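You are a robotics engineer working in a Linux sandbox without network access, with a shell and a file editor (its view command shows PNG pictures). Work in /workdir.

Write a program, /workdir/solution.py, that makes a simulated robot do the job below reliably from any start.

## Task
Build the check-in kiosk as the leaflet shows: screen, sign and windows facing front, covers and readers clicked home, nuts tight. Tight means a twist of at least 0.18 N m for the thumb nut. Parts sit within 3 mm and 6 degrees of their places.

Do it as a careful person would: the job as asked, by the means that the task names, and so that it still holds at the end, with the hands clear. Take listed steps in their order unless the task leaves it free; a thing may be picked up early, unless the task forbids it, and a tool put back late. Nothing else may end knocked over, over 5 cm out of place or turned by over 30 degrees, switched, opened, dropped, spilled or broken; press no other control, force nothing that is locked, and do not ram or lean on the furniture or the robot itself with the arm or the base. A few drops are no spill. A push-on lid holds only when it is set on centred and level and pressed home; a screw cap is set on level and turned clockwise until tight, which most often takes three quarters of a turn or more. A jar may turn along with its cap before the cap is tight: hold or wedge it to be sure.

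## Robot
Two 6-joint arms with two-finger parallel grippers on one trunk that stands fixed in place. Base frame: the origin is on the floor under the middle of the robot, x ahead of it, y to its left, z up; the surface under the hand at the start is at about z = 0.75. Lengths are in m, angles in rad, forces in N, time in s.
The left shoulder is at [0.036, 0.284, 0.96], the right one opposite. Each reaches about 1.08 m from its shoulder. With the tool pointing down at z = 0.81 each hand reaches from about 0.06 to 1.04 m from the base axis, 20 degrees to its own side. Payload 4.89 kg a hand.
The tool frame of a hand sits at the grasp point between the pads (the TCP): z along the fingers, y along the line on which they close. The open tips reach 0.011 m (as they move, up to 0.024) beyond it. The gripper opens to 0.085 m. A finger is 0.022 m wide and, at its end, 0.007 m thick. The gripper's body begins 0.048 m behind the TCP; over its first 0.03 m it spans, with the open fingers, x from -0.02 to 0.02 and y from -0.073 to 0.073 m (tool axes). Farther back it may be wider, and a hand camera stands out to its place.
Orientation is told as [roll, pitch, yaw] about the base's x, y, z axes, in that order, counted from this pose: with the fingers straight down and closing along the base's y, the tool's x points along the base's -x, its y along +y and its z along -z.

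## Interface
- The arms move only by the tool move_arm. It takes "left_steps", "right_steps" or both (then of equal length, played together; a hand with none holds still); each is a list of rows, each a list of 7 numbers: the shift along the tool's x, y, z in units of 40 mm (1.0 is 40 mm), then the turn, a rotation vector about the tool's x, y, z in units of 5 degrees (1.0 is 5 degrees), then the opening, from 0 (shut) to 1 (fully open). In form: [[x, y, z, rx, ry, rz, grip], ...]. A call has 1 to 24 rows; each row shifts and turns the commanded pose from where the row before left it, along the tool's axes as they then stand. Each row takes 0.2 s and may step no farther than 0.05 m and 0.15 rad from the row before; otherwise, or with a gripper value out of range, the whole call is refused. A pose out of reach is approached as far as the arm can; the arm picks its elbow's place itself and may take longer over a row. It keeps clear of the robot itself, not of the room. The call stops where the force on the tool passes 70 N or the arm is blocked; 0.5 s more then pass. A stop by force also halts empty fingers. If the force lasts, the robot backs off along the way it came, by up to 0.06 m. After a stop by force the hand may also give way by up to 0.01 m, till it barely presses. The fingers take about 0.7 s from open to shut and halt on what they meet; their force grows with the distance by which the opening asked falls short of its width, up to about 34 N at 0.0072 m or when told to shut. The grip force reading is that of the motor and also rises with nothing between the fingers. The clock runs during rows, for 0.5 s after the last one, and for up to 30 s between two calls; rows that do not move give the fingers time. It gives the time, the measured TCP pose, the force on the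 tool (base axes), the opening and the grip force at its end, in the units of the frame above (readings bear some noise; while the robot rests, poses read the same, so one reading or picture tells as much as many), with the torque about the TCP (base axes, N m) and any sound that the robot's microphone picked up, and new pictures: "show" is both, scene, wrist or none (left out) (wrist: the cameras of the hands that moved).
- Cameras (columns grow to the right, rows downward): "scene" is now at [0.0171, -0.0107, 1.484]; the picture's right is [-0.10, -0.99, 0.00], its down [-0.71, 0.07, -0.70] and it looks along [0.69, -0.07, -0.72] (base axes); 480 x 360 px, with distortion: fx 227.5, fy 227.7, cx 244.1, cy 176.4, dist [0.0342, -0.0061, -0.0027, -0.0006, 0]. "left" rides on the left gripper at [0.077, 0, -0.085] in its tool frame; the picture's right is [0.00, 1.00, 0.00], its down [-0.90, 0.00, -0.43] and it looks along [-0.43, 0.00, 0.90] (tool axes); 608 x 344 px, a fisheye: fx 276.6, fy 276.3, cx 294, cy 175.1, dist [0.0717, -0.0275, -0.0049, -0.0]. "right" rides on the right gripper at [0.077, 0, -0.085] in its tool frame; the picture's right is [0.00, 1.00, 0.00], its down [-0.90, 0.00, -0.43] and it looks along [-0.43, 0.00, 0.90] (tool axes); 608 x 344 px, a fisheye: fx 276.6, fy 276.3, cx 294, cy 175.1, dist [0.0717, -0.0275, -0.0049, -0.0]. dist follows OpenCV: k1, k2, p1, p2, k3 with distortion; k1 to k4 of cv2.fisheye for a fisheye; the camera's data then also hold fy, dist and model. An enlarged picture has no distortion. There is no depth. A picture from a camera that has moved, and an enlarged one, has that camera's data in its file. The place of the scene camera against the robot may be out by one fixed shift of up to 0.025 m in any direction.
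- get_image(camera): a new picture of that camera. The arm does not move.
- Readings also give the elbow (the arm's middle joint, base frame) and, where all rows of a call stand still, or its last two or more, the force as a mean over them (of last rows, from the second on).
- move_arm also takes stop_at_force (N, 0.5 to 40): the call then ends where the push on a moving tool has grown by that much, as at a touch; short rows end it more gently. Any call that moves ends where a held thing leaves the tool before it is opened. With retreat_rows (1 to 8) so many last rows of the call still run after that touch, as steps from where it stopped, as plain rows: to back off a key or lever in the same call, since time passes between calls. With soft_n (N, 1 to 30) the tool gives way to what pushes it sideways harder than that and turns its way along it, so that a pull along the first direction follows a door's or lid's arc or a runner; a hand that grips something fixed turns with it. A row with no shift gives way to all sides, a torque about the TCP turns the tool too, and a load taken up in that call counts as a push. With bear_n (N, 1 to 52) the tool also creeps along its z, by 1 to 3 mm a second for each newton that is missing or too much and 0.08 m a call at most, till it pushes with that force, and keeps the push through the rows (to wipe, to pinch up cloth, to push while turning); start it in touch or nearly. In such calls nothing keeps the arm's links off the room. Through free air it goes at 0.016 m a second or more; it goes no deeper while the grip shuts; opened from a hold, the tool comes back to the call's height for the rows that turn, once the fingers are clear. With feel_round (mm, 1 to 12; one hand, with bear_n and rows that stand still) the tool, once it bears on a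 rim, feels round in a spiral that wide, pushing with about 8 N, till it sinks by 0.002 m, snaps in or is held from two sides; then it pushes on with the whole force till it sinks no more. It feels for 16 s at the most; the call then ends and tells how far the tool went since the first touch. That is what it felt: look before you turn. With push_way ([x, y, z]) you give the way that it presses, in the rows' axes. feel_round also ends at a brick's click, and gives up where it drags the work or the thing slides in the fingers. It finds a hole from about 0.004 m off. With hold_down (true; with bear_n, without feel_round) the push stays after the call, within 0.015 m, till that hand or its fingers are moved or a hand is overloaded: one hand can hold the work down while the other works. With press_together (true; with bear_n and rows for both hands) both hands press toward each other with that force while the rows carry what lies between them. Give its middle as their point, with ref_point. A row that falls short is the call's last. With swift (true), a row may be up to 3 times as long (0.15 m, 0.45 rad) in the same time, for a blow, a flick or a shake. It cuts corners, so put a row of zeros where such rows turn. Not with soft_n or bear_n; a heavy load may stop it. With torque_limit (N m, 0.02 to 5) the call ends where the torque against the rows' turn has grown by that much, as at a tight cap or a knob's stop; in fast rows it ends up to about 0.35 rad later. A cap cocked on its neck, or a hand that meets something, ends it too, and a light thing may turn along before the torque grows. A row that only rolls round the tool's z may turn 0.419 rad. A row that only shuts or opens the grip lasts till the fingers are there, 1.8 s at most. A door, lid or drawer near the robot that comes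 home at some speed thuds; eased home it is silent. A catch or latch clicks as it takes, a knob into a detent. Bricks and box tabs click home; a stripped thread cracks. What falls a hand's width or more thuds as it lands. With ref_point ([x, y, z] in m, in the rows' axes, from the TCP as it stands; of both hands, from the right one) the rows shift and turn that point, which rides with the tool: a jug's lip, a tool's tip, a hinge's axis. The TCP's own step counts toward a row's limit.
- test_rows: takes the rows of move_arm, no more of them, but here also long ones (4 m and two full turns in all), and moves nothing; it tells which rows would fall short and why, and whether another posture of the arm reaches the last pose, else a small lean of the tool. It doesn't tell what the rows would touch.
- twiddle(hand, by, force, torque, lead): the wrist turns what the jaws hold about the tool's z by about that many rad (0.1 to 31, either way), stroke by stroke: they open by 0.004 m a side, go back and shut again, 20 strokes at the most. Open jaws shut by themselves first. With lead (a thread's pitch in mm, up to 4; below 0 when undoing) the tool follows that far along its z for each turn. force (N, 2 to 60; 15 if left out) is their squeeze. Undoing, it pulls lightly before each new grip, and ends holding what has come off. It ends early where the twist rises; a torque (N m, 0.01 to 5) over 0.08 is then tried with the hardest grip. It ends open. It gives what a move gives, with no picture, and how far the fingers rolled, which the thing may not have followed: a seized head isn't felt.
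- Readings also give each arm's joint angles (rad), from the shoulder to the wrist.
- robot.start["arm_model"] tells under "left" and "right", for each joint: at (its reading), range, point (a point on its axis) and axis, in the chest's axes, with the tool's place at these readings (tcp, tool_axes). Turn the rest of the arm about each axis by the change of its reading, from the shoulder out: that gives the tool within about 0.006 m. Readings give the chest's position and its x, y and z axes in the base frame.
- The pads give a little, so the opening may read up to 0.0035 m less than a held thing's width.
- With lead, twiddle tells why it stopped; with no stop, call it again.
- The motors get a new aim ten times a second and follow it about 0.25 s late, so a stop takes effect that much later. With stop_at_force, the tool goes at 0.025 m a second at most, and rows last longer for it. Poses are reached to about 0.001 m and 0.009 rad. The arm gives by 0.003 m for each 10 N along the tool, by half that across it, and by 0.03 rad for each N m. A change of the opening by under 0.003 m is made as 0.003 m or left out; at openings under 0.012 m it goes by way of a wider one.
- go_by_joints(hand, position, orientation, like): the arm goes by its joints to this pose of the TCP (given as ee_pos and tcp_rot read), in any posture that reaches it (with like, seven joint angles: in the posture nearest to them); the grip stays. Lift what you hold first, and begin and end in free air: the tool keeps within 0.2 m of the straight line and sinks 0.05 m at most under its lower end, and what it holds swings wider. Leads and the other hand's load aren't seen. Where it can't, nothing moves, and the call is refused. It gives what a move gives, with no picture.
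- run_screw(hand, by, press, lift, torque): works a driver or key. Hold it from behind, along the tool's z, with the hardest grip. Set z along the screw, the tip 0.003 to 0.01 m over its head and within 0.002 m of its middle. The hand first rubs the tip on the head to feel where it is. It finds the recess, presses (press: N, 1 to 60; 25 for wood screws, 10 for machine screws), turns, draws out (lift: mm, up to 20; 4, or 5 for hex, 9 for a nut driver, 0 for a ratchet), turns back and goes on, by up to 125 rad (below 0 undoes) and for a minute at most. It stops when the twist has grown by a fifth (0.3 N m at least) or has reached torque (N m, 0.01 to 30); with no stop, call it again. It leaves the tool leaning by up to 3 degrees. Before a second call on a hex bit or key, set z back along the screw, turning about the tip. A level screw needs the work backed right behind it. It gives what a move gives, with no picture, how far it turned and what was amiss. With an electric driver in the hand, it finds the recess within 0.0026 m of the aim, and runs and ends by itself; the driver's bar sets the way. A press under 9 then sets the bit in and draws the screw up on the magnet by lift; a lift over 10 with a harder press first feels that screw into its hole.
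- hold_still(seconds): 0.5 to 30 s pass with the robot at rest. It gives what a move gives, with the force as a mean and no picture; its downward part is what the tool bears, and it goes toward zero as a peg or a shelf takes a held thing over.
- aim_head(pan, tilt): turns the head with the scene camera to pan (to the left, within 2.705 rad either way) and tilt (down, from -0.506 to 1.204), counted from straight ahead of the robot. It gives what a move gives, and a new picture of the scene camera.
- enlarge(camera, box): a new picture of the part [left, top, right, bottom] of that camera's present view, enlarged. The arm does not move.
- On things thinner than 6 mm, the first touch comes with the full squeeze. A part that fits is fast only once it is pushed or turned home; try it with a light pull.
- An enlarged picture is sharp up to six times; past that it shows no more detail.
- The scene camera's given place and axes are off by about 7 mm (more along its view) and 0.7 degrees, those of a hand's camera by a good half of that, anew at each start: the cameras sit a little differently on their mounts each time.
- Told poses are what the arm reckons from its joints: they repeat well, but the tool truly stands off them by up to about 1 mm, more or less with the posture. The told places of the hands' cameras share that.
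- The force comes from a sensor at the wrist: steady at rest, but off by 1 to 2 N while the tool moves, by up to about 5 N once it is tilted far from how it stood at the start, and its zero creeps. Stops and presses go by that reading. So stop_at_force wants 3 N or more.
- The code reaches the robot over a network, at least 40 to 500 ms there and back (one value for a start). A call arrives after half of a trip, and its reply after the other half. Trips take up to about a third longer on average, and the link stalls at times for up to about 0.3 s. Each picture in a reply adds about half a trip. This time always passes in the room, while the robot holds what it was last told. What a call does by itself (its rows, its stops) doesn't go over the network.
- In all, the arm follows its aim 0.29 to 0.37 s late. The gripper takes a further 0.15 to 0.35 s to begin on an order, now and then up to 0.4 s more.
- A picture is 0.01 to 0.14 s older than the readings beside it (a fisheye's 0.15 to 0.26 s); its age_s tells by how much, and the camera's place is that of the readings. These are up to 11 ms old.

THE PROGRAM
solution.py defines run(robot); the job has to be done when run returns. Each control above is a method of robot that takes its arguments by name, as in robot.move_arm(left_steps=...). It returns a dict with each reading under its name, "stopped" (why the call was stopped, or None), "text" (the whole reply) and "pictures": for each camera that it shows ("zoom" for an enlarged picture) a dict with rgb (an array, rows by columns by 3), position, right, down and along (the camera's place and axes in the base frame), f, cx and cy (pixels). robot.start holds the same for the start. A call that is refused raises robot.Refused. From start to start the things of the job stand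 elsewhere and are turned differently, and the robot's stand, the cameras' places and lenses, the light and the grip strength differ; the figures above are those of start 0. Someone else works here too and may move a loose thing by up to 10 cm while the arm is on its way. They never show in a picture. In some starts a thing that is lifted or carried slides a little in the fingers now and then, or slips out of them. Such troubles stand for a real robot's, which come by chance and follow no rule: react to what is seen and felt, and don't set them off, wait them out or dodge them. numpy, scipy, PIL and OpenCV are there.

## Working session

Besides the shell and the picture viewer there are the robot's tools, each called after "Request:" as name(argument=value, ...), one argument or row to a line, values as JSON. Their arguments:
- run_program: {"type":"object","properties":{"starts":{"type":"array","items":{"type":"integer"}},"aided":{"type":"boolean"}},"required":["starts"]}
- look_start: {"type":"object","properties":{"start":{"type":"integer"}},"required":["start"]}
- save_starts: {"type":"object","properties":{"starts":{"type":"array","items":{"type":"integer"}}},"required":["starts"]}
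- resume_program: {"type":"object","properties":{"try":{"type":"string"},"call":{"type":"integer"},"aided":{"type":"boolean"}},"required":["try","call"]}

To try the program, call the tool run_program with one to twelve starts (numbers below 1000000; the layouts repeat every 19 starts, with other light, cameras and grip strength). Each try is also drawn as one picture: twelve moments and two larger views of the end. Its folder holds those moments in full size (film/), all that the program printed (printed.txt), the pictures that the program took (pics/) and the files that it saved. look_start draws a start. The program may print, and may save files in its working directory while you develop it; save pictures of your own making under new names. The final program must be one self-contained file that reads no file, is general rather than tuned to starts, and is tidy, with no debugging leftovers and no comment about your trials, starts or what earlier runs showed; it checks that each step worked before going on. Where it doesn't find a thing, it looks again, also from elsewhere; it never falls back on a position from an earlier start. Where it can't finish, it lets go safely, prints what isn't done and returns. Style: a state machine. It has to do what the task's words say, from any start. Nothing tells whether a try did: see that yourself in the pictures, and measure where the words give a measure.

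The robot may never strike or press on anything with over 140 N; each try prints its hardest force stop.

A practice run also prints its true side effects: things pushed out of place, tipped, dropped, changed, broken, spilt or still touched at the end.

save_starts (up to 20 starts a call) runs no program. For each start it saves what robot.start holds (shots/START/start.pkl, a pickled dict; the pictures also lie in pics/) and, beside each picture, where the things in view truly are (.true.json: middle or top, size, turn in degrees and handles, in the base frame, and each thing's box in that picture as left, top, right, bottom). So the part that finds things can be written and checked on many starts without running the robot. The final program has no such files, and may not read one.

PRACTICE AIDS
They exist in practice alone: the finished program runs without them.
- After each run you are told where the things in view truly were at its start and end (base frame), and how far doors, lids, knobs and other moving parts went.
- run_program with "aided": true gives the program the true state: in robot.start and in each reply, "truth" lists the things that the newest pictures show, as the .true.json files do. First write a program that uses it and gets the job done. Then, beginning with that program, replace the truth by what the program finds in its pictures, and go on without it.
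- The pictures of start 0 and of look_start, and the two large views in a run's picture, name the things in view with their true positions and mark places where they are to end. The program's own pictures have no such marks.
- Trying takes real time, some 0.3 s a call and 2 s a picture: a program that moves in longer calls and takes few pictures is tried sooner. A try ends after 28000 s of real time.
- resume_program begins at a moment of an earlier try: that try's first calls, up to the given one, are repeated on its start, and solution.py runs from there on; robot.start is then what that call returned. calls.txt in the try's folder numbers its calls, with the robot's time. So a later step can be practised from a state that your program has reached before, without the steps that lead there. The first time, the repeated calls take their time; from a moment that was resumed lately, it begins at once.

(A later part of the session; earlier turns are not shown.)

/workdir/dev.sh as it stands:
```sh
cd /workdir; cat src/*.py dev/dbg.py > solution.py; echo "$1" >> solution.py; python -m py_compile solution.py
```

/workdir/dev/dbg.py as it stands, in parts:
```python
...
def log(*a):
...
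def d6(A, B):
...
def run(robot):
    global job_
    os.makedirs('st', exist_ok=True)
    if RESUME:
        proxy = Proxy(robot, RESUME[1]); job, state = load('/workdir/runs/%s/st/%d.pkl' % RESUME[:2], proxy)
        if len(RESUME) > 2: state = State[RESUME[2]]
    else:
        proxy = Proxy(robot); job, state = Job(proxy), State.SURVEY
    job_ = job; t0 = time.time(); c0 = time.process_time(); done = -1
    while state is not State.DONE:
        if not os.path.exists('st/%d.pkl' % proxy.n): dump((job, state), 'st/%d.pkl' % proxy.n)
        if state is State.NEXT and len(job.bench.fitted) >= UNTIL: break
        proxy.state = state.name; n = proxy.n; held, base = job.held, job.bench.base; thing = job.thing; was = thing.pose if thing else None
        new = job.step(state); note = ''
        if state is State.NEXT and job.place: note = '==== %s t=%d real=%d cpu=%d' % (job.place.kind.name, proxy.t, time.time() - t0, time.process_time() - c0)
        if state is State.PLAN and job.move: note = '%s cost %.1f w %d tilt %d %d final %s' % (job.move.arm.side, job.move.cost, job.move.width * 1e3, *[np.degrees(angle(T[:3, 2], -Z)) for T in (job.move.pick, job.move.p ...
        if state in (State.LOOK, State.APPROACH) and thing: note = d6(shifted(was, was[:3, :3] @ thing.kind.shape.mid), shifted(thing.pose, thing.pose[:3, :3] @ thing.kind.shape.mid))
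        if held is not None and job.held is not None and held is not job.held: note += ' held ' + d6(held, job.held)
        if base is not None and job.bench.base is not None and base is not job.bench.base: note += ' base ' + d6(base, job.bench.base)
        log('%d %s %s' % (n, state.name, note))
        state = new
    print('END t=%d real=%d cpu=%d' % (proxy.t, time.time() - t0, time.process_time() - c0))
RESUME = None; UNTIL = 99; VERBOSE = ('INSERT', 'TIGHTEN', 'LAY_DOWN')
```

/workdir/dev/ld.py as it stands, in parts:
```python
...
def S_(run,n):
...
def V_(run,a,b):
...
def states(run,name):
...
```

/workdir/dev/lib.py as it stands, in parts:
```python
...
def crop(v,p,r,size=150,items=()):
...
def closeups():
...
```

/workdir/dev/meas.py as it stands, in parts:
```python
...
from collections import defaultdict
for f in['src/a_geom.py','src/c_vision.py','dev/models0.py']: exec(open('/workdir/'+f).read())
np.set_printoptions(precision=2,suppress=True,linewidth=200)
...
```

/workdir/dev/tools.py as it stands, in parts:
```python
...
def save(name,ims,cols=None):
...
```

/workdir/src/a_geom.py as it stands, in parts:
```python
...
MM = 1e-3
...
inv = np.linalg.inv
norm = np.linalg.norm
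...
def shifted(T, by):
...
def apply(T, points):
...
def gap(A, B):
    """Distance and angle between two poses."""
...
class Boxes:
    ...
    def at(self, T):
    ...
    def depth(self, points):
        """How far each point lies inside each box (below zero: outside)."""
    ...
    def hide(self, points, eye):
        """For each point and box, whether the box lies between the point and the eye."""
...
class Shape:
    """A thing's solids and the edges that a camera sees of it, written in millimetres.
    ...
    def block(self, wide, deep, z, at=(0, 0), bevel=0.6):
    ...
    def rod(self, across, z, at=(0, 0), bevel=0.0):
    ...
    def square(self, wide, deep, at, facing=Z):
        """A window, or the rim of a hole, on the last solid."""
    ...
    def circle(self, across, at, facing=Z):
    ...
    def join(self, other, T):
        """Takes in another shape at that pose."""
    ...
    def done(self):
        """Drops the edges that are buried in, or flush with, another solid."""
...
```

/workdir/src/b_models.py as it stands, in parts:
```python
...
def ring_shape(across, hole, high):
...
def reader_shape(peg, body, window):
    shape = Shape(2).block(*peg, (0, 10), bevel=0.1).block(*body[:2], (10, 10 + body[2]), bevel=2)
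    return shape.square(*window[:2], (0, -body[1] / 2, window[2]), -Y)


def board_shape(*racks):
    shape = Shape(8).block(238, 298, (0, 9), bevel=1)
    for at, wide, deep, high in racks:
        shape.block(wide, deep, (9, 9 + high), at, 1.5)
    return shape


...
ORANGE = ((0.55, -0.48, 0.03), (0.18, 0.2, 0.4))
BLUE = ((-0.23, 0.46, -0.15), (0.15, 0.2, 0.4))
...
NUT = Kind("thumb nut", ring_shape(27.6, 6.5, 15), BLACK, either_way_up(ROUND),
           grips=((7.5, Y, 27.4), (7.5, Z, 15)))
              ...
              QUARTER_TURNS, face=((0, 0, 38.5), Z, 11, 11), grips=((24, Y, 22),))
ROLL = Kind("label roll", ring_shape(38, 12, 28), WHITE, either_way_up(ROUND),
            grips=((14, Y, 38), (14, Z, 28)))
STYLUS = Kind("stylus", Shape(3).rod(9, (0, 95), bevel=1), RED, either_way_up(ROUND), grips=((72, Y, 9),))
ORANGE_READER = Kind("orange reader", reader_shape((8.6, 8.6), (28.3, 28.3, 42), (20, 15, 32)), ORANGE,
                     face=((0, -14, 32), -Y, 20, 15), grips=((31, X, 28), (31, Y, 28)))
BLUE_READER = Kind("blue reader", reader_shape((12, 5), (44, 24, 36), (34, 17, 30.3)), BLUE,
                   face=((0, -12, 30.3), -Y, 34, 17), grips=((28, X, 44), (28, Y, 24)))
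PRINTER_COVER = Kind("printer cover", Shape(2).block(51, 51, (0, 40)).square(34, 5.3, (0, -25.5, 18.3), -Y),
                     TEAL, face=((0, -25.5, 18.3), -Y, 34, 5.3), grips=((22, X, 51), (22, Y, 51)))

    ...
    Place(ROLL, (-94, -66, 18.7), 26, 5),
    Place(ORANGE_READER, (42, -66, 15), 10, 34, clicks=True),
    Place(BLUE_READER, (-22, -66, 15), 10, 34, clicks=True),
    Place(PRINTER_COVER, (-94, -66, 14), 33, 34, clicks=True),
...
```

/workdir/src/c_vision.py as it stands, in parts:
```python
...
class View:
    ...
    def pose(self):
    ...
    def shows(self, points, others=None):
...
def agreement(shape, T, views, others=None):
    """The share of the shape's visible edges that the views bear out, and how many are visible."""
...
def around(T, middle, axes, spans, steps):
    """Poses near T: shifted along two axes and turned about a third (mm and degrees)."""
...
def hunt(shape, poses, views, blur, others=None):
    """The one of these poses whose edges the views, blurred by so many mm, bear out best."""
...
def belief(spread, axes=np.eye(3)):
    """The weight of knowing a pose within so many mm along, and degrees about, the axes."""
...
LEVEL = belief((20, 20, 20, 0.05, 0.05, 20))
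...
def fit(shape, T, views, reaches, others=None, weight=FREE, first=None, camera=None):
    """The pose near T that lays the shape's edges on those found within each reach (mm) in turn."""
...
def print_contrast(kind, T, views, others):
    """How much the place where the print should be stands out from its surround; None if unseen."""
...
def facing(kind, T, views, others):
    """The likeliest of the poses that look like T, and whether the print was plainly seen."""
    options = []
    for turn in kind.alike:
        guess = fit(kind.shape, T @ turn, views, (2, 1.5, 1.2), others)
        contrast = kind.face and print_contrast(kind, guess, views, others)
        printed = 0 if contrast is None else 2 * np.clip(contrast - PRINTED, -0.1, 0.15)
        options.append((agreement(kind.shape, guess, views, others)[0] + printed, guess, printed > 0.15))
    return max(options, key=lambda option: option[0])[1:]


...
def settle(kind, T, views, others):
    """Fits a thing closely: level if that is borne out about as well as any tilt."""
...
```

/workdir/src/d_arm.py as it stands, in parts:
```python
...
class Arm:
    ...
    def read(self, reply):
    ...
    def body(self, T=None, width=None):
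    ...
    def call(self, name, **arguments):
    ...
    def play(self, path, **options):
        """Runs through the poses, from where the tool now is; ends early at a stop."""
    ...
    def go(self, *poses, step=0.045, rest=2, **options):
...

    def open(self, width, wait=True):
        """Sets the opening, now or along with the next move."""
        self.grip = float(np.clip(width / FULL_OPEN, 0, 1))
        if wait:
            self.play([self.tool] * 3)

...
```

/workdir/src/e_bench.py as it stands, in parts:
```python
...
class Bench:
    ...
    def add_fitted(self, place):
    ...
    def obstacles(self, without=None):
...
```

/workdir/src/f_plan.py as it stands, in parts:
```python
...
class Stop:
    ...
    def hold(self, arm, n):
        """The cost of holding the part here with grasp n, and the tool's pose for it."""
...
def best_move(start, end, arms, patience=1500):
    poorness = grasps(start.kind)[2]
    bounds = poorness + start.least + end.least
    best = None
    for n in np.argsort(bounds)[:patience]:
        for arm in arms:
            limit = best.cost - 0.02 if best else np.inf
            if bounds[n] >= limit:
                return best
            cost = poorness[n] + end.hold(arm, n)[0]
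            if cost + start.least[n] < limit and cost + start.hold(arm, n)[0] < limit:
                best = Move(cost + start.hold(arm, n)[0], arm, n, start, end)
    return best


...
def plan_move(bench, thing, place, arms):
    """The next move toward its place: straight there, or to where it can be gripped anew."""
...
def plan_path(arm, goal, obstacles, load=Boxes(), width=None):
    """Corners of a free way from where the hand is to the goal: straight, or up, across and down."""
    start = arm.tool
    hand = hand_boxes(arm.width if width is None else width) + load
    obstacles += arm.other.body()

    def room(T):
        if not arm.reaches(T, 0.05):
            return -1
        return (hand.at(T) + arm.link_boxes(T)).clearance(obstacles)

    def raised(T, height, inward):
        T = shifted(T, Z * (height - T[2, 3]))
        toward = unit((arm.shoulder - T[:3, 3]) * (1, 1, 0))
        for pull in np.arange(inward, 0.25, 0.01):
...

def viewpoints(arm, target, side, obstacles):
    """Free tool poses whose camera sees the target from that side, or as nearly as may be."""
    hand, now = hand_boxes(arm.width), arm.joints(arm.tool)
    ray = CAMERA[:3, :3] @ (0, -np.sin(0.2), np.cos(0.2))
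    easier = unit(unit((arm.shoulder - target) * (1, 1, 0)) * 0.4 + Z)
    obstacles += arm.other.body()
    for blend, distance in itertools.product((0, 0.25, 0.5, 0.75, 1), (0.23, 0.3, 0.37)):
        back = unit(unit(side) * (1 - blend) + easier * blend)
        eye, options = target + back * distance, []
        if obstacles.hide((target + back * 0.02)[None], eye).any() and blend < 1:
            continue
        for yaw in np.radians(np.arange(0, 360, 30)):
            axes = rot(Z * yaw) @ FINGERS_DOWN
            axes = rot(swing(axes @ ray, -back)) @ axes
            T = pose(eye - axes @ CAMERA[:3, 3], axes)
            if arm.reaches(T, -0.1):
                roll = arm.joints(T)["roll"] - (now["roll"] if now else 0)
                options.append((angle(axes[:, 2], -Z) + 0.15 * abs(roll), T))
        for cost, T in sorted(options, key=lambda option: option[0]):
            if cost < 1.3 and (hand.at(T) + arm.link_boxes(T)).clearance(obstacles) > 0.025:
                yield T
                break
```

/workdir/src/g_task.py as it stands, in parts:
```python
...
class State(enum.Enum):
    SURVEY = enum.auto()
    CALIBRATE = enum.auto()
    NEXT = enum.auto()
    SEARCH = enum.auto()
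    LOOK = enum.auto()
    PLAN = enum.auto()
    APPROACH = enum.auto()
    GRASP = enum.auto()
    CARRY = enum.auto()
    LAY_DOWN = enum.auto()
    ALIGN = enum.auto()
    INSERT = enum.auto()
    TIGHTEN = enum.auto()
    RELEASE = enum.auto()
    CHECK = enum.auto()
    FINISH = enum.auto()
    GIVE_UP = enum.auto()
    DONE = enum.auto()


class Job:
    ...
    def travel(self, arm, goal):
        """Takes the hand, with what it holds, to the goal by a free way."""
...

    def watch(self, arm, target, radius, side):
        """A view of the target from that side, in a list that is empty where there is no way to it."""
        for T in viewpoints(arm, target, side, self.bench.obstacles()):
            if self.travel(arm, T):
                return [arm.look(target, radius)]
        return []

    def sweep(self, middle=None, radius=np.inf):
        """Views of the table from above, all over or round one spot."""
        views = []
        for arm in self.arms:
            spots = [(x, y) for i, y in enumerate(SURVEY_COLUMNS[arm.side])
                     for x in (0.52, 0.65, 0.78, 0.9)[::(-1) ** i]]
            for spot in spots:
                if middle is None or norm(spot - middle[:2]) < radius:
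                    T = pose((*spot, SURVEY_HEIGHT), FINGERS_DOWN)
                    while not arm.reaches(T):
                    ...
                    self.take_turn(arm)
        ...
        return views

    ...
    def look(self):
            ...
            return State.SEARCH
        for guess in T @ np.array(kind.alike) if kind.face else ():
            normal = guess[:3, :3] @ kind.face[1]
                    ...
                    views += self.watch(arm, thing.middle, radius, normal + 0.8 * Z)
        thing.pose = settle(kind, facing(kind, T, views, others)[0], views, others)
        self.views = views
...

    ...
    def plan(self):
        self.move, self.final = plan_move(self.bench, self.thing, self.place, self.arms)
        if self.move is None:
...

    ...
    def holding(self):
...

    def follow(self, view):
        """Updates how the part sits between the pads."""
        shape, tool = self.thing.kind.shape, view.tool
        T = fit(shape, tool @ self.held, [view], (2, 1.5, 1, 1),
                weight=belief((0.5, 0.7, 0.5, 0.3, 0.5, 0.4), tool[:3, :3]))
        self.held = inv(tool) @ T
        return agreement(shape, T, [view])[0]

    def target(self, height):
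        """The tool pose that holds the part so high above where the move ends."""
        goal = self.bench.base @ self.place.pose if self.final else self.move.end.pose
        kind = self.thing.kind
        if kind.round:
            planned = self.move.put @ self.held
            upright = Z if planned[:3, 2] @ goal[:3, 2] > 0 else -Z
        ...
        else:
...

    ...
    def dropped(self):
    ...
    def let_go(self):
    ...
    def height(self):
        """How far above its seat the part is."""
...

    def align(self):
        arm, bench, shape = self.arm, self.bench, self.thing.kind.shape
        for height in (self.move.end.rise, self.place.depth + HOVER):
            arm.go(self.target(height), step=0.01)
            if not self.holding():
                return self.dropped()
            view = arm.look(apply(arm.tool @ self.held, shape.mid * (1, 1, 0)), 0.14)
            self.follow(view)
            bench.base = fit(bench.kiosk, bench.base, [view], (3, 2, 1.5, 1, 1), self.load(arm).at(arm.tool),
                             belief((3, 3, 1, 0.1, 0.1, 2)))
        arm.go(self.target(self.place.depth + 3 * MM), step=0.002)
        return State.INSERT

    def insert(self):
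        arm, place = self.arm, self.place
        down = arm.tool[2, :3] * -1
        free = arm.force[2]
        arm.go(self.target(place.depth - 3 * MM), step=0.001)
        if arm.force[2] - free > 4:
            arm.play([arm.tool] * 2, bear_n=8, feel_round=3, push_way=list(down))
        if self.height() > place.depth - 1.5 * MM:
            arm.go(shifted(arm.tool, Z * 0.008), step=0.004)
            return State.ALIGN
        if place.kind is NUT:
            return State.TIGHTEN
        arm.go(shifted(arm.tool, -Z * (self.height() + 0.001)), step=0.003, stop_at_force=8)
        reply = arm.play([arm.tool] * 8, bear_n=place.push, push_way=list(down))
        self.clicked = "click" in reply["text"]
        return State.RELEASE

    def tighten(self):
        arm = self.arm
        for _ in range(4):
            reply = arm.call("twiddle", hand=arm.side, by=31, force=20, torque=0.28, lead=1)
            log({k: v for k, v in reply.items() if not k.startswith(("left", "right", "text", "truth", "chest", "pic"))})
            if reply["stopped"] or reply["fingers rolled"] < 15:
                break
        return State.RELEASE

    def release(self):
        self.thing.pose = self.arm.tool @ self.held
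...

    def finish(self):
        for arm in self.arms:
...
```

View /workdir/v/a.png

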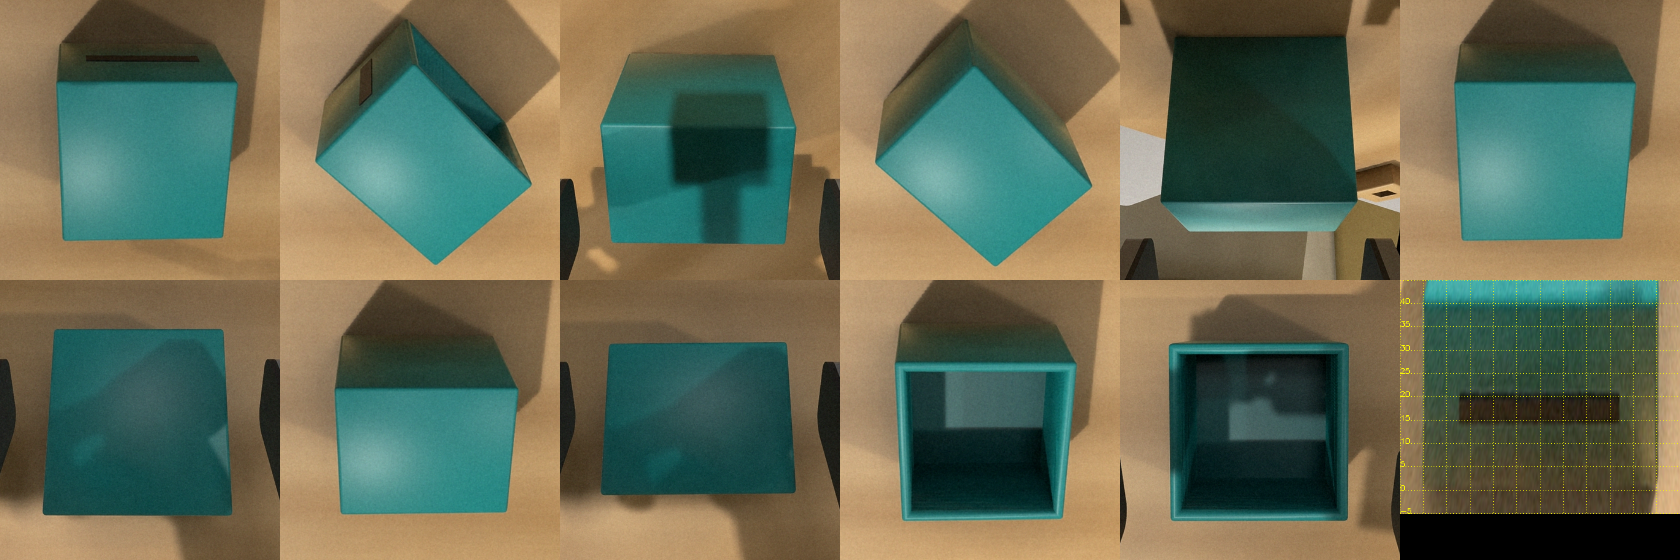

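```bash
cd /workdir && python - <<'EOF'
def sub(p,*pairs):
    s=open(p).read()
    for a,b in zip(pairs[::2],pairs[1::2]):
        assert a in s,(p,a);s=s.replace(a,b)
    open(p,'w').write(s)
sub('src/b_models.py',
'''    shape = Shape(2).block(*peg, (0, 10), bevel=0.1).block(*body[:2], (10, 10 + body[2]), bevel=2)
''','''    shape = Shape(2).block(*peg[:2], (0, peg[2]), bevel=0.1)
    shape.block(*body[:2], (peg[2], peg[2] + body[2]), bevel=2)
''',
'''def board_shape(''','''def printer_cover_shape():
    return Shape(2).block(51, 51, (0, 40)).square(34, 6, (0, -25.5, 17.8), -Y).square(45, 45, (0, 0, 1), -Z)


def board_shape(''',
'''reader_shape((8.6, 8.6), (28.3, 28.3, 42), (20, 15, 32)), ORANGE,
                     face=((0, -14, 32), -Y, 20, 15), grips=((31, X, 28), (31, Y, 28)))''',
'''reader_shape((8.6, 8.6, 10.5), (30, 28, 42), (20, 18, 32.6)), ORANGE,
                     face=((0, -14, 32.6), -Y, 20, 18), grips=((31.5, X, 30), (31.5, Y, 28)))''',
'''reader_shape((12, 5), (44, 24, 36), (34, 17, 30.3)), BLUE,
                   face=((0, -12, 30.3), -Y, 34, 17)''','''reader_shape((12, 5, 10.5), (44, 24, 36), (34, 17, 31.2)), BLUE,
                   face=((0, -12, 31.2), -Y, 34, 17)''',
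'''Shape(2).block(51, 51, (0, 40)).square(34, 5.3, (0, -25.5, 18.3), -Y),
                     TEAL, face=((0, -25.5, 18.3), -Y, 34, 5.3),''','''printer_cover_shape(), TEAL,
                     face=((0, -25.5, 17.8), -Y, 34, 6),''',
"(42, -66, 15), 10,","(42, -66, 14.5), 10.5,","(-22, -66, 15), 10,","(-22, -66, 14.5), 10.5,",
"ring_shape(38, 12, 28)","ring_shape(37.6, 12, 28)","(14, Y, 38)","(14, Y, 37.4)")
sub('src/c_vision.py',
'''        options.append((agreement(kind.shape, guess, views, others)[0] + printed, guess, printed > 0.15))
    return max(options, key=lambda option: option[0])[1:]
''','''        options.append((*agreement(kind.shape, guess, views, others), printed, guess))
    edges = np.mean([option[1] for option in options]) + 1
    _, _, printed, T = max(options, key=lambda option: (option[0] - 0.35) * option[1] / edges + option[2])
    return T, printed > 0.15
''')
sub('src/f_plan.py',
"def viewpoints(arm, target, side, obstacles):","def viewpoints(arm, target, radius, side, obstacles):",
"obstacles.hide((target + back * 0.02)[None], eye).any() and blend < 1:","screens.hide(target[None], eye).any() and blend < 1:",
"    obstacles += arm.other.body()\n    for blend","    obstacles += arm.other.body()\n    screens = obstacles[obstacles.depth(target[None])[0] < -radius / 4]\n    for blend",
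'''        for arm in arms:
            limit = best.cost - 0.02 if best else np.inf
            if bounds[n] >= limit:
                return best
            cost = poorness[n] + end.hold(arm, n)[0]
''','''        for arm, reluctance in zip(arms, (0, 0.25)):
            limit = best.cost - 0.02 if best else np.inf
            if bounds[n] >= limit:
                return best
            if bounds[n] + reluctance >= limit:
                continue
            cost = poorness[n] + reluctance + end.hold(arm, n)[0]
''')
sub('src/d_arm.py','''    def open(self''','''    def trim(self, T):
        """Goes to a nearby pose, and corrects what is left over."""
        self.go(T, step=0.004)
        for _ in range(2):
            far, turn = gap(self.tool, T)
            if far + 0.1 * turn > 0.3 * MM:
                self.go(T, rest=1)

    def open(self''')
p='src/g_task.py';s=open(p).read()
a=s.index("    def watch(");b=s.index("    def sweep(")
s=s[:a]+'''    def watch(self, arm, target, radius, side):
        """A view of the target from that side, in a list that is empty where there is no way to it."""
        for T in viewpoints(arm, target, radius, side, self.bench.obstacles()):
            if self.travel(arm, T):
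                return [arm.look(target, radius)]
        return []

'''+s[b:]
a=s.index("        for guess in T @ np.array(kind.alike)");b=s.index("        thing.pose = settle(kind, facing")
s=s[:a]+'''        tried = [-Z]
        for guess in T @ np.array(kind.alike) if kind.face else ():
            normal = guess[:3, :3] @ kind.face[1]
            if max(np.dot(tried, normal)) < 0.7 and print_contrast(kind, guess, views, others) is None:
                if facing(kind, T, views, others)[1]:
                    break
                tried.append(normal)
                views += self.watch(arm, thing.middle, radius, normal + 0.8 * Z)
'''+s[b:]
s=s.replace("plan_move(self.bench, self.thing, self.place, self.arms)","plan_move(self.bench, self.thing, self.place, (self.arm, self.arm.other))")
a=s.index("    def follow(");b=s.index("    def target(")
s=s[:a]+'''    def follow(self, view):
        """Updates how the part sits between the pads, where it may have slid or swung."""
        shape, tool = self.thing.kind.shape, view.tool
        x, y, z = tool[:3, :3].T
        T = tool @ self.held
        firm = fit(shape, T, [view], (1.5, 1, 1), weight=belief((0.5, 0.7, 0.5, 0.3, 0.5, 0.4), tool[:3, :3]))
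        pads = apply(tool, (0, 0, 0.01))
        slid = hunt(shape, around(T, pads, (x, z, y), (16, 20, 24), (1, 1, 1.5)), [view], 0.4)
        slid = fit(shape, slid, [view], (2, 1.5, 1, 1), weight=belief((5, 0.7, 5, 0.3, 8, 0.4), tool[:3, :3]))
        scores = [agreement(shape, guess, [view])[0] for guess in (firm, slid)]
        log('    follow %.2f %.2f' % tuple(scores), d6(self.held, inv(tool) @ firm), d6(self.held, inv(tool) @ slid))
        self.held = inv(tool) @ (slid if scores[1] > scores[0] + 0.12 else firm)

'''+s[b:]
a=s.index("    def align(");b=s.index("    def finish(")
s=s[:a]+'''    def align(self):
        arm, bench, place, shape = self.arm, self.bench, self.place, self.thing.kind.shape
        for above, radius, spread in ((25 * MM, 0.14, (3, 3, 1, 0.1, 0.1, 2)),
                                      (14 * MM, norm(shape.size[:2]) / 2 + 0.03, (1, 1, 0.2, 0.05, 0.05, 0.2))):
            arm.go(self.target(place.depth + above), step=0.01)
            if not self.holding():
                return self.dropped()
            entry = apply(bench.base @ place.pose, (place.depth + above) * Z)
            view = arm.look(entry, radius)
            self.follow(view)
            load, was = self.load(arm).at(arm.tool), bench.base
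            bench.base = fit(bench.kiosk, bench.base, [view], (3, 2, 1.5, 1, 1), load, belief(spread))
            log('    kiosk %.2f %d' % agreement(bench.kiosk, bench.base, [view], load), d6(was @ place.pose, bench.base @ place.pose))
        arm.trim(self.target(place.depth + 4 * MM))
        log('    left over', d6(arm.tool, self.target(place.depth + 4 * MM)))
        return State.ENTER

    def enter(self):
        arm, place = self.arm, self.place
        free = arm.force
        arm.go(self.target(place.depth - 3.5 * MM), step=0.001)
        if arm.force[2] - free[2] > 3.5:
            arm.play([arm.tool] * 2, bear_n=8, feel_round=3, push_way=self.down())
        if self.height() > place.depth - 2 * MM:
            arm.go(shifted(arm.tool, Z * 0.01), step=0.004)
            return State.ALIGN
        return State.TIGHTEN if place.kind is NUT else State.PRESS

    def down(self):
        return [float(v) for v in -self.arm.tool[2, :3]]

    def press(self):
        arm, place = self.arm, self.place
        if self.height() > 0.004:
            arm.go(shifted(arm.tool, -Z * (self.height() - 0.002)), step=0.004, rest=0, stop_at_force=8)
        heard = arm.play([arm.tool] * 8, bear_n=place.push, push_way=self.down()).get("heard", "")
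        self.clicked = "snap" in heard
        return State.RELEASE

    def tighten(self):
        reply = self.arm.call("twiddle", hand=self.arm.side, by=31, force=20, torque=0.28, lead=1)
        return State.RELEASE if reply["stopped"] else State.TIGHTEN

    def release(self):
        self.thing.pose = self.arm.tool @ self.held
        self.let_go()
        return State.CHECK

    def check(self):
        arm, bench, place, thing = self.arm, self.bench, self.place, self.thing
        shape = place.kind.shape
        view = arm.look(thing.middle, max(norm(shape.size) / 2 + 0.03, 0.07))
        base = fit(bench.kiosk, bench.base, [view], (2, 1.5, 1, 1), thing.boxes, belief((1, 1, 0.5, 0.1, 0.1, 0.5)))
        goal, others = base @ place.pose, bench.kiosk.solids.at(base)
        T = hunt(shape, around(goal, goal[:3, 3], (Z, X, Y), (20, 0, 0), (0.5, 1, 1)), [view], 0.3, others)
        T = fit(shape, T, [view], (2, 1.5, 1, 1), others, belief((0.3, 0.3, 5, 1, 1, 2)))
        log('    check %.2f %d' % agreement(shape, T, [view], others), d6(goal, T), 'at goal %.2f' % agreement(shape, goal, [view], others)[0])
        bench.loose.remove(self.thing)
        bench.add_fitted(place)
        return State.NEXT

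'''+s[b:]
s=s.replace("    INSERT = enum.auto()\n","    ENTER = enum.auto()\n    PRESS = enum.auto()\n")
open(p,'w').write(s)
sub('dev/dbg.py',"('INSERT', 'TIGHTEN', 'LAY_DOWN')","('ENTER', 'PRESS', 'TIGHTEN')",
"log('%d %s %s' % (n, state.name, note))","log('%d %s %s' % (n, state.name, note)); trail.append(state.name[:2] if state is not State.NEXT else '\\n%d %s' % (n, job.place.kind.name if job.place else ''))",
"done = -1","trail = []",
"    print('END t","    usual = 'LO PL AP GR CA AL EN PR RE CH'\n    print([x for x in ' '.join(trail).split('\\n') if usual not in x.replace('TI TI TI', 'PR')])\n    print('END t")
EOF
cat > dev/sub.py <<'EOF'
def sub(p,*pairs):
    p='/workdir/'+p;s=open(p).read()
    for a,b in zip(pairs[::2],pairs[1::2]):
        assert a in s,(p,a);s=s.replace(a,b)
    open(p,'w').write(s)
def between(p,a,b,new):
    p='/workdir/'+p;s=open(p).read();i=s.index(a);j=s.index(b,i) if b else len(s);open(p,'w').write(s[:i]+new+s[j:])
EOF
./dev.sh 'RESUME=("012_start1",457)'
```

```text
(no output)
```

Request:
resume_program(
  try="012_start1",
  call=457,
  aided=true,
)

```text
start 1: the program crashed; ended at 1341 s after 0 calls; force stops 0; side effects: none; picture: runs/013_start1/film.png
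truly, at the start (base frame, m): kiosk base middle [0.702, 0.069, 0.772], turned -95.0 degrees; ballast block middle [0.523, -0.026, 0.765], turned 16.0 degrees; ballast block middle [0.632, -0.41, 0.769], turned 46.0 degrees; power pack middle [0.478, -0.299, 0.765], turned 73.0 degrees; frame post middle [0.715, 0.458, 0.845], turned -90.0 degrees; frame post middle [0.715, 0.266, 0.845], turned -90.0 degrees; tablet sill middle [0.6, 0.362, 0.767], turned -90.0 degrees; check-in tablet middle [0.78, 0.362, 0.811], turned -90.0 degrees; frame rail middle [0.653, 0.362, 0.769], turned -90.0 degrees; header sign middle [0.715, 0.362, 0.782], turned -90.0 degrees; label roll middle [0.51, -0.101, 0.764], turned -46.0 degrees; stylus holder middle [0.72, -0.113, 0.77], turned -18.0 degrees; stylus middle [0.767, -0.187, 0.806], turned -90.0 degrees; ballast cover middle [0.535, 0.362, 0.777], turned -90.0 degrees; thumb nut middle [0.543, -0.222, 0.766], turned -90.0 degrees; thumb nut middle [0.543, -0.302, 0.766], turned -90.0 degrees
truly, at the end (base frame, m): kiosk base middle [0.702, 0.069, 0.772], turned -95.0 degrees; frame post middle [0.695, -0.022, 0.85], turned 84.0 degrees; frame post middle [0.71, 0.161, 0.85], turned -96.0 degrees; tablet sill middle [0.702, 0.069, 0.8], turned 85.0 degrees; check-in tablet middle [0.702, 0.069, 0.86], turned -94.0 degrees; frame rail middle [0.703, 0.069, 0.924], turned 86.0 degrees; header sign middle [0.702, 0.07, 0.949], turned -95.0 degrees; label roll middle [0.643, 0.168, 0.783], turned -80.0 degrees; stylus holder middle [0.628, -0.025, 0.784], turned -94.0 degrees; stylus middle [0.767, -0.187, 0.806], turned -90.0 degrees; thumb nut middle [0.71, 0.161, 0.933], turned -164.0 degrees; thumb nut middle [0.695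, -0.022, 0.933], turned 117.0 degrees; printer cover middle [0.689, -0.262, 0.779], turned -90.0 degrees; card reader middle [0.689, -0.18, 0.784], turned -90.0 degrees; ticket scanner middle [0.799, -0.369, 0.773], turned 6.0 degrees; check-in kiosk parts board middle [0.655, 0.362, 0.764], turned -90.0 degrees
Traceback (most recent call last):
  File "solution.py", line 1746, in run
    proxy = Proxy(robot, RESUME[1]); job, state = load('/workdir/runs/%s/st/%d.pkl' % RESUME[:2], proxy)
                                                  ~~~~^^^^^^^^^^^^^^^^^^^^^^^^^^^^^^^^^^^^^^^^^^^^^^^^^^
  File "solution.py", line 1712, in load
    job, state = U(open(f, 'rb')).load()
                 ~~~~~~~~~~~~~~~~~~~~~^^
  File "solution.py", line 1711, in persistent_load
    return {'g': lambda: G[k[1]], 'p': lambda: LEAFLET_STEPS[k[1]], 'b': lambda: BOARDS[k[1]][0], 's': lambda: State[k[1]], 'r': lambda: robot}[k[0]]()
           ~~~~~~~~~~~~~~~~~~~~~~~~~~~~~~~~~~~~~~~~~~~~~~~~~~~~~~~~~~~~~~~~~~~~~~~~~~~~~~~~~~~~~~~~~~~~~~~~~~~~~~~~~~~~~~~~~~~~~~~~~~~~~~~~~~~~~~~~~~^^
  File "solution.py", line 1711, in <lambda>
    return {'g': lambda: G[k[1]], 'p': lambda: LEAFLET_STEPS[k[1]], 'b': lambda: BOARDS[k[1]][0], 's': lambda: State[k[1]], 'r': lambda: robot}[k[0]]()
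                                                                                                               ~~~~~^^^^^^
KeyError: 'INSERT'
```

```bash
cd /workdir; grep -v -E "GRASP|CARRY|RELEASE|^[0-9]+ (ENTER|PRESS|CHECK)" runs/013*/log.txt | cut -c1-170
```

```text
grep: runs/013*/log.txt: No such file or directory
```

```bash
cd /workdir && sed -i "s/'s': lambda: State\[k\[1\]\]/'s': lambda: State.__members__.get(k[1], State.DONE)/" dev/dbg.py && ./dev.sh 'RESUME=("012_start1",457)'; python -c "
exec(open('dev/ld.py').read());print(S_(12,457))"
```

```text
(<__main__.Job object at 0x7fcc14554c20>, <State.NEXT: 3>)
```

Request:
resume_program(
  try="012_start1",
  call=457,
  aided=true,
)

```text
start 1: the program crashed; ended at 1394 s after 18 calls; force stops 0; side effects: kiosk scanner is still touched; picture: runs/014_start1/film.png
truly, at the start (base frame, m): kiosk base middle [0.702, 0.069, 0.772], turned -95.0 degrees; ballast block middle [0.523, -0.026, 0.765], turned 16.0 degrees; ballast block middle [0.632, -0.41, 0.769], turned 46.0 degrees; power pack middle [0.478, -0.299, 0.765], turned 73.0 degrees; frame post middle [0.715, 0.458, 0.845], turned -90.0 degrees; frame post middle [0.715, 0.266, 0.845], turned -90.0 degrees; tablet sill middle [0.6, 0.362, 0.767], turned -90.0 degrees; check-in tablet middle [0.78, 0.362, 0.811], turned -90.0 degrees; frame rail middle [0.653, 0.362, 0.769], turned -90.0 degrees; header sign middle [0.715, 0.362, 0.782], turned -90.0 degrees; label roll middle [0.51, -0.101, 0.764], turned -46.0 degrees; stylus holder middle [0.72, -0.113, 0.77], turned -18.0 degrees; stylus middle [0.767, -0.187, 0.806], turned -90.0 degrees; ballast cover middle [0.535, 0.362, 0.777], turned -90.0 degrees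; thumb nut middle [0.543, -0.222, 0.766], turned -90.0 degrees; thumb nut middle [0.543, -0.302, 0.766], turned -90.0 degrees
truly, at the end (base frame, m): kiosk base middle [0.702, 0.069, 0.772], turned -95.0 degrees; frame post middle [0.695, -0.022, 0.85], turned 84.0 degrees; frame post middle [0.71, 0.161, 0.85], turned -96.0 degrees; tablet sill middle [0.702, 0.069, 0.8], turned 85.0 degrees; check-in tablet middle [0.702, 0.069, 0.86], turned -94.0 degrees; frame rail middle [0.703, 0.069, 0.924], turned 86.0 degrees; header sign middle [0.702, 0.07, 0.949], turned -95.0 degrees; label roll middle [0.643, 0.168, 0.783], turned -80.0 degrees; stylus holder middle [0.628, -0.025, 0.784], turned -94.0 degrees; stylus middle [0.767, -0.187, 0.806], turned -90.0 degrees; ballast cover middle [0.77, 0.064, 0.782], turned 85.0 degrees; thumb nut middle [0.71, 0.161, 0.933], turned -164.0 degrees; thumb nut middle [0.695, -0.022, 0.933], turned 117.0 degrees; printer cover middle [0.689, -0.262, 0.779], turned -90.0 degrees; card reader middle [0.689, -0.18, 0.784], turned -90.0 degrees; ticket scanner middle [0.55, -0.336, 0.831], turned -90.0 degrees
Traceback (most recent call last):
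  File "solution.py", line 1755, in run
    new = job.step(state); note = ''
  File "solution.py", line 1375, in step
    return getattr(self, state.name.lower())()
           ~~~~~~~~~~~~~~~~~~~~~~~~~~~~~~~~~^^
  File "solution.py", line 1588, in lay_down
    self.follow(arm.look(apply(arm.tool @ self.held, thing.kind.shape.mid), norm(thing.kind.shape.size) / 2 + 0.015))
    ~~~~~~~~~~~^^^^^^^^^^^^^^^^^^^^^^^^^^^^^^^^^^^^^^^^^^^^^^^^^^^^^^^^^^^^^^^^^^^^^^^^^^^^^^^^^^^^^^^^^^^^^^^^^^^^^^
  File "solution.py", line 1554, in follow
    slid = hunt(shape, around(T, pads, (x, z, y), (16, 20, 24), (1, 1, 1.5)), [view], 0.4)
  File "solution.py", line 617, in hunt
    lines = sample(lines * view.clear[..., None], pixels[..., 0], pixels[..., 1])
  File "solution.py", line 461, in sample
    return cv2.remap(image, u.astype(np.float32), v.astype(np.float32), cv2.INTER_LINEAR,
           ~~~~~~~~~^^^^^^^^^^^^^^^^^^^^^^^^^^^^^^^^^^^^^^^^^^^^^^^^^^^^^^^^^^^^^^^^^^^^^
cv2.error: OpenCV(4.12.0) /io/opencv/modules/imgproc/src/imgwarp.cpp:1713: error: (-215:Assertion failed) dst.cols < SHRT_MAX && dst.rows < SHRT_MAX && src.cols < SHRT_MAX && src.rows < SHRT_MAX in function 'remap'
```

```bash
cd /workdir; grep -v -E "GRASP|CARRY|RELEASE|^[0-9]+ (ENTER|PRESS|CHECK)" runs/014*/log.txt | cut -c1-170
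```

```text
457 NEXT ==== orange reader t=0 real=0 cpu=0
457 LOOK [-0.8  0.2 -0.1] [-9.3 90.  -1.8]
466 PLAN right cost 2.9 w 30 tilt 45 45 final False
466 APPROACH [ 0.1  0.  -0. ] [-0.   0.   0.3]
```

```bash
cd /workdir && sed -i 's/(16, 20, 24), (1, 1, 1.5)), \[view\], 0.4)/(12, 18, 20), (1.2, 1.2, 2)), [view], 0.5)/' src/g_task.py && cat > dev/x.py <<'EOF'
exec(open('/workdir/dev/ld.py').read())
log=lambda *a:print(*a,end=' ')
for run in (9,10,11,12):
  for a,b in states(run,'ALIGN'):
    if run==10 and a>250 or run==12 and a>530: break
    job,st=S_(run,a);v=V_(run,a+1,b)[0];t0=time.time();job.follow(v);print(job.thing.kind.name,'%.1f'%(time.time()-t0))
EOF
OMP_NUM_THREADS=1 python dev/x.py
```

```text
    follow 0.74 0.79 [-0.   0.1  0.5] [-0.1 -0.2  0.2] [-0.7 -0.   1.7] [-0.1 -0.5  0.2] power pack 0.4
    follow 0.68 0.71 [-0.5  0.  -0. ] [ 0.   0.3 -0.1] [-1.4  0.2  1.1] [ 0.  -0.1 -0. ] ballast block 0.2
    follow 0.76 0.76 [-0. -0.  0.] [ 0.   0.2 -0. ] [-0.3  0.   0.3] [ 0.  0. -0.] ballast block 0.2
    follow 0.80 0.81 [-0.2  0.3  0.5] [ 0.  -0.5 -0. ] [12.   0.3  1.1] [ 0.  -0.2 -0. ] ballast cover 0.1
    follow 0.73 0.65 [-0.6  0.2  0. ] [ 0.1 -0.2 -0.2] [ 6.4 -0.2  4.3] [ 0.2  4.  -0. ] post 0.4
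    follow 0.74 0.64 [-0.1  0.5 -0.2] [-0.1 -0.1 -0.2] [8.2 0.3 5.3] [-0.   5.1  0. ] post 0.3
    follow 0.91 0.91 [0.3 0.3 0.1] [ 0.   0.  -0.1] [0.8 0.1 1.8] [ 0.   1.8 -0. ] sill 0.2
    follow 0.86 0.77 [ 0.1  0.3 -0.1] [ 0.1 -0.2  0. ] [28.2  0.3 11. ] [ 0.1 13.9  0. ] tablet 0.1
    follow 0.89 0.89 [0.  0.4 0.2] [-0.  -0.1  0.3] [0.1 0.3 0.7] [-0.   0.1  0.3] rail 0.4
    follow 0.59 0.80 [-0.5  0.2 -0.4] [ 0.  0. -0.] [-7.1  0.1  6.1] [ 0.  -6.7  0. ] thumb nut 0.1
    follow 0.64 0.78 [-0.3 -0.1 -0.2] [ 0.   0.1 -0. ] [-7.8 -0.2  6.6] [-0.  -6.5 -0. ] thumb nut 0.1
    follow 0.72 0.55 [-0.   0.3  0. ] [ 0. -0.  0.] [20.6  0.2  9.5] [ 0.  12.8  0.1] sign 0.1
    follow 0.63 0.65 [-0.1  0.1 -0.1] [ 0.   0.1 -0. ] [-0.4  0.1  0.6] [-0.   1.2  0. ] stylus holder 0.2
    follow 0.80 0.83 [ 0.4 -0.   0.1] [ 0.  -0.1 -0. ] [ 1.4 -0.2 -0.9] [ 0.   0.1 -0. ] label roll 0.2
    follow 0.58 0.86 [0.4 0.2 0.4] [-0.  -0.1  0. ] [-2.8 -0.2  5.5] [-0.  -1.2  0. ] orange reader 0.2
    follow 0.76 0.80 [0.1 0.1 0.1] [-0.   0.1  0.1] [0.5 0.2 0.5] [-0.   2.1  0.1] blue reader 0.3
```

```bash
cd /workdir && cat > dev/x.py <<'EOF'
exec(open('/workdir/dev/ld.py').read())
ims=[]
def c(v,p,r,g):
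    im=crop(v,p,r,330).astype(float);return np.clip(255*(im/255)**g,0,255).astype('u1')
job,_=S_(12,366)
for v in V_(12,359,363)[:1]: ims.append(c(v,job.thing.middle,.025,.5))
job,_=S_(12,376)
for v in V_(12,375,375): ims.append(c(v,apply(v.tool@job.held,NUT.shape.mid),.025,.5))
for v in V_(12,400,409)[::2]:
    for x in(-.092,.092):
        p=apply(job.bench.base,(x,0,.183))
        if v.shows(p[None])[0]: ims.append(c(v,p,.025,.6))
V=closeups()
for v in V['nut']+V['roll'][:2]: ims.append(np.clip(255*(cv2.resize(v.rgb,(330,330))/255)**.5,0,255).astype('u1'))
print(V.keys());save('a',ims[:10],5)
EOF
python dev/x.py
```

```text
dict_keys(['base', 'b_holder', 'b_orange', 'b_blue', 'b_spin', 'b_post', 'b_tray', 'rboard', 'blue', 'teal', 'nut', 'holder', 'stylus', 'orange', 'roll', 'block', 'lboard', 'post', 'postfoot', 'sill', 'rail', 'sign', 'lbase', 'hand'])
```

View /workdir/v/a.png

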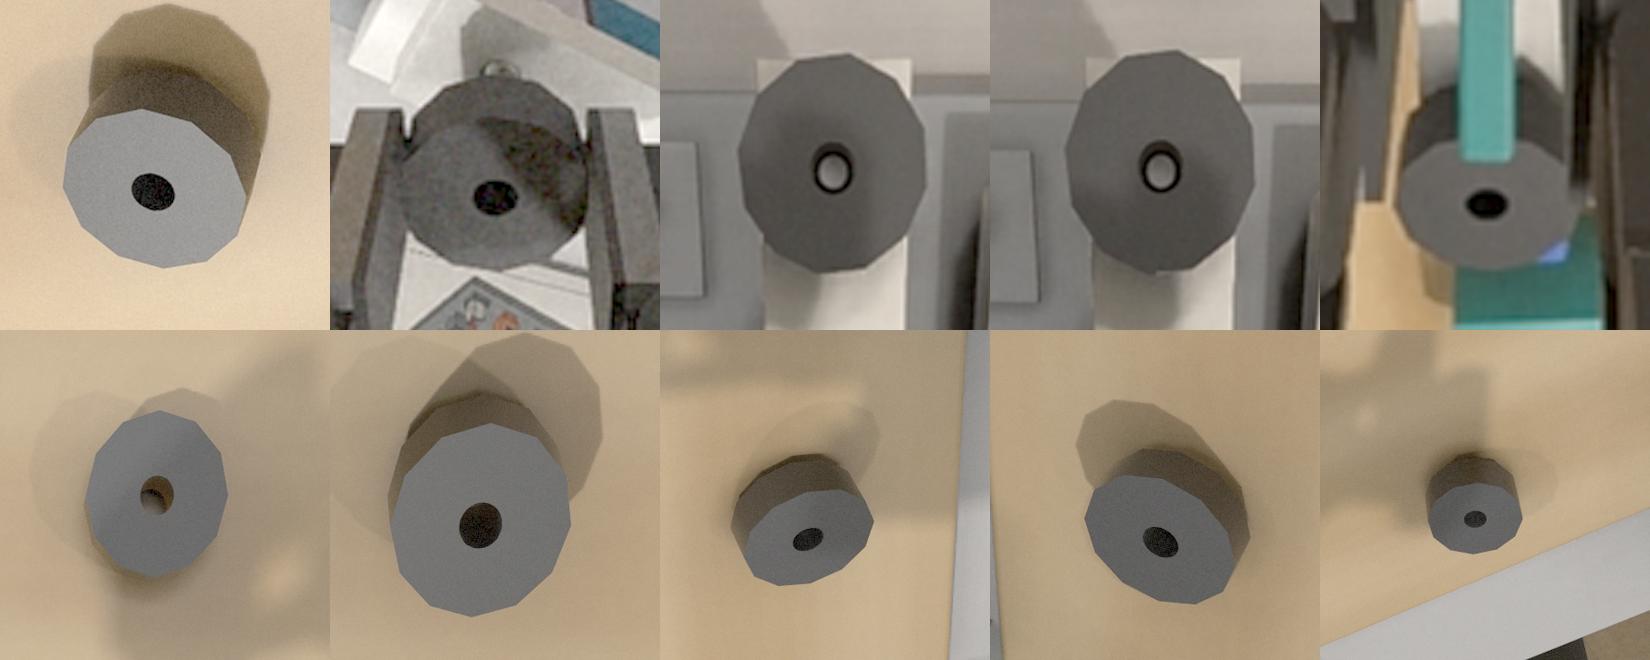

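```bash
cd /workdir && cat > dev/x.py <<'EOF'
exec(open('/workdir/dev/ld.py').read())
sets=[(S_(12,366)[0].thing.pose,V_(12,359,366)),(S_(11,340)[0].thing.pose,V_(11,328,340)[2:])]
C=closeups()['nut'];sets.append((pose((.543,-.222,.759)),C))
for d in (26.6,27,27.4):
  for z0 in (0,1.5,3,4):
    sh=Shape(2).rod(d,(z0,15)).circle(6.5,(0,0,15)).done();o=[]
    for T,V in sets:
        T=fit(sh,T,V,(3,2,1.5,1,1),weight=LEVEL);o.append('%.2f z%.1f'%(agreement(sh,T,V)[0],T[2,3]*1e3))
    print(d,z0,o)
EOF
OMP_NUM_THREADS=1 python dev/x.py
```

```text
26.6 0 ['0.65 z759.1', '0.66 z758.7', '0.67 z759.9']
26.6 1.5 ['0.63 z759.4', '0.66 z758.8', '0.67 z759.9']
26.6 3 ['0.64 z759.2', '0.67 z758.6', '0.70 z759.9']
26.6 4 ['0.60 z759.1', '0.63 z758.4', '0.67 z759.7']
27 0 ['0.74 z759.1', '0.76 z758.5', '0.76 z759.8']
27 1.5 ['0.73 z759.1', '0.76 z758.5', '0.77 z759.8']
27 3 ['0.74 z759.2', '0.79 z758.5', '0.79 z759.8']
27 4 ['0.72 z759.0', '0.76 z758.4', '0.78 z759.7']
27.4 0 ['0.81 z759.1', '0.81 z758.4', '0.79 z759.8']
27.4 1.5 ['0.80 z759.1', '0.82 z758.4', '0.81 z759.8']
27.4 3 ['0.80 z759.1', '0.84 z758.5', '0.82 z759.8']
27.4 4 ['0.81 z759.0', '0.84 z758.4', '0.83 z759.7']
```

```bash
cd /workdir && cat > dev/x.py <<'EOF'
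exec(open('/workdir/dev/ld.py').read())
sets=[(S_(12,371)[0].held,V_(12,372,376)),(S_(11,346)[0].held,V_(11,347,351))]
for d in (27.3,27.6):
  for z0 in (0,2,3,4,5):
    sh=Shape(2).rod(d,(z0,15)).circle(6.5,(0,0,15)).done();o=[]
    for H,V in sets:
      for v in V:
        T=fit(sh,v.tool@H,[v],(2,1.5,1,1),weight=belief((0.7,0.7,0.5,0.3,0.5,0.4),v.tool[:3,:3]));o.append('%.2f %s'%(agreement(sh,T,[v])[0],((inv(v.tool)@T-H)[:3,3]*1e3).round(1)))
    print(d,z0,o)
C=closeups()['nut'];ims=[]
for v in C[2:4]: ims.append(np.clip(255*(crop(v,np.array([.543,-.222,.764]),.02,500)/255.)**.5*1.3,0,255).astype('u1'))
v=V_(12,527,527)[0]
job,_=S_(12,457)
for v in V_(12,445,457):
  for x in(-.092,.092):
    p=apply(job.bench.base,(x,0,.183))
    if v.shows(p[None])[0]: ims.append(crop(v,p,.025,500))
save('a',ims[:4],4)
EOF
OMP_NUM_THREADS=1 python dev/x.py
```

```text
27.3 0 ['0.65 [-0.4 -0.1 -0.2]', '0.66 [-0.4 -0.1 -0.2]', '0.60 [-0.6  0.2 -0.3]', '0.67 [-0.6  0.2 -0.3]']
27.3 2 ['0.72 [-0.4 -0.1 -0.2]', '0.75 [-0.4 -0.1 -0.2]', '0.70 [-0.6  0.2 -0.3]', '0.73 [-0.6  0.2 -0.3]']
27.3 3 ['0.80 [-0.5 -0.1 -0.2]', '0.83 [-0.5 -0.2 -0.2]', '0.78 [-0.7  0.2 -0.3]', '0.77 [-0.7  0.2 -0.3]']
27.3 4 ['0.83 [-0.4 -0.1 -0.2]', '0.84 [-0.4 -0.1 -0.2]', '0.81 [-0.6  0.3 -0.3]', '0.77 [-0.6  0.2 -0.3]']
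27.3 5 ['0.80 [-0.3 -0.1 -0.2]', '0.80 [-0.3 -0.1 -0.2]', '0.78 [-0.4  0.2 -0.3]', '0.74 [-0.5  0.2 -0.3]']
27.6 0 ['0.64 [-0.4 -0.1 -0.2]', '0.65 [-0.4 -0.1 -0.1]', '0.60 [-0.6  0.3 -0.3]', '0.66 [-0.6  0.2 -0.2]']
27.6 2 ['0.70 [-0.5 -0.1 -0.1]', '0.72 [-0.5 -0.1 -0.1]', '0.68 [-0.6  0.2 -0.3]', '0.72 [-0.6  0.2 -0.3]']
27.6 3 ['0.77 [-0.5 -0.1 -0.1]', '0.81 [-0.5 -0.1 -0.1]', '0.76 [-0.7  0.2 -0.2]', '0.76 [-0.7  0.2 -0.2]']
27.6 4 ['0.83 [-0.5 -0.1 -0.1]', '0.84 [-0.5 -0.1 -0.1]', '0.81 [-0.7  0.3 -0.2]', '0.78 [-0.6  0.2 -0.2]']
27.6 5 ['0.82 [-0.3 -0.2 -0.2]', '0.81 [-0.3 -0.1 -0.2]', '0.80 [-0.5  0.2 -0.3]', '0.78 [-0.5  0.2 -0.3]']
```

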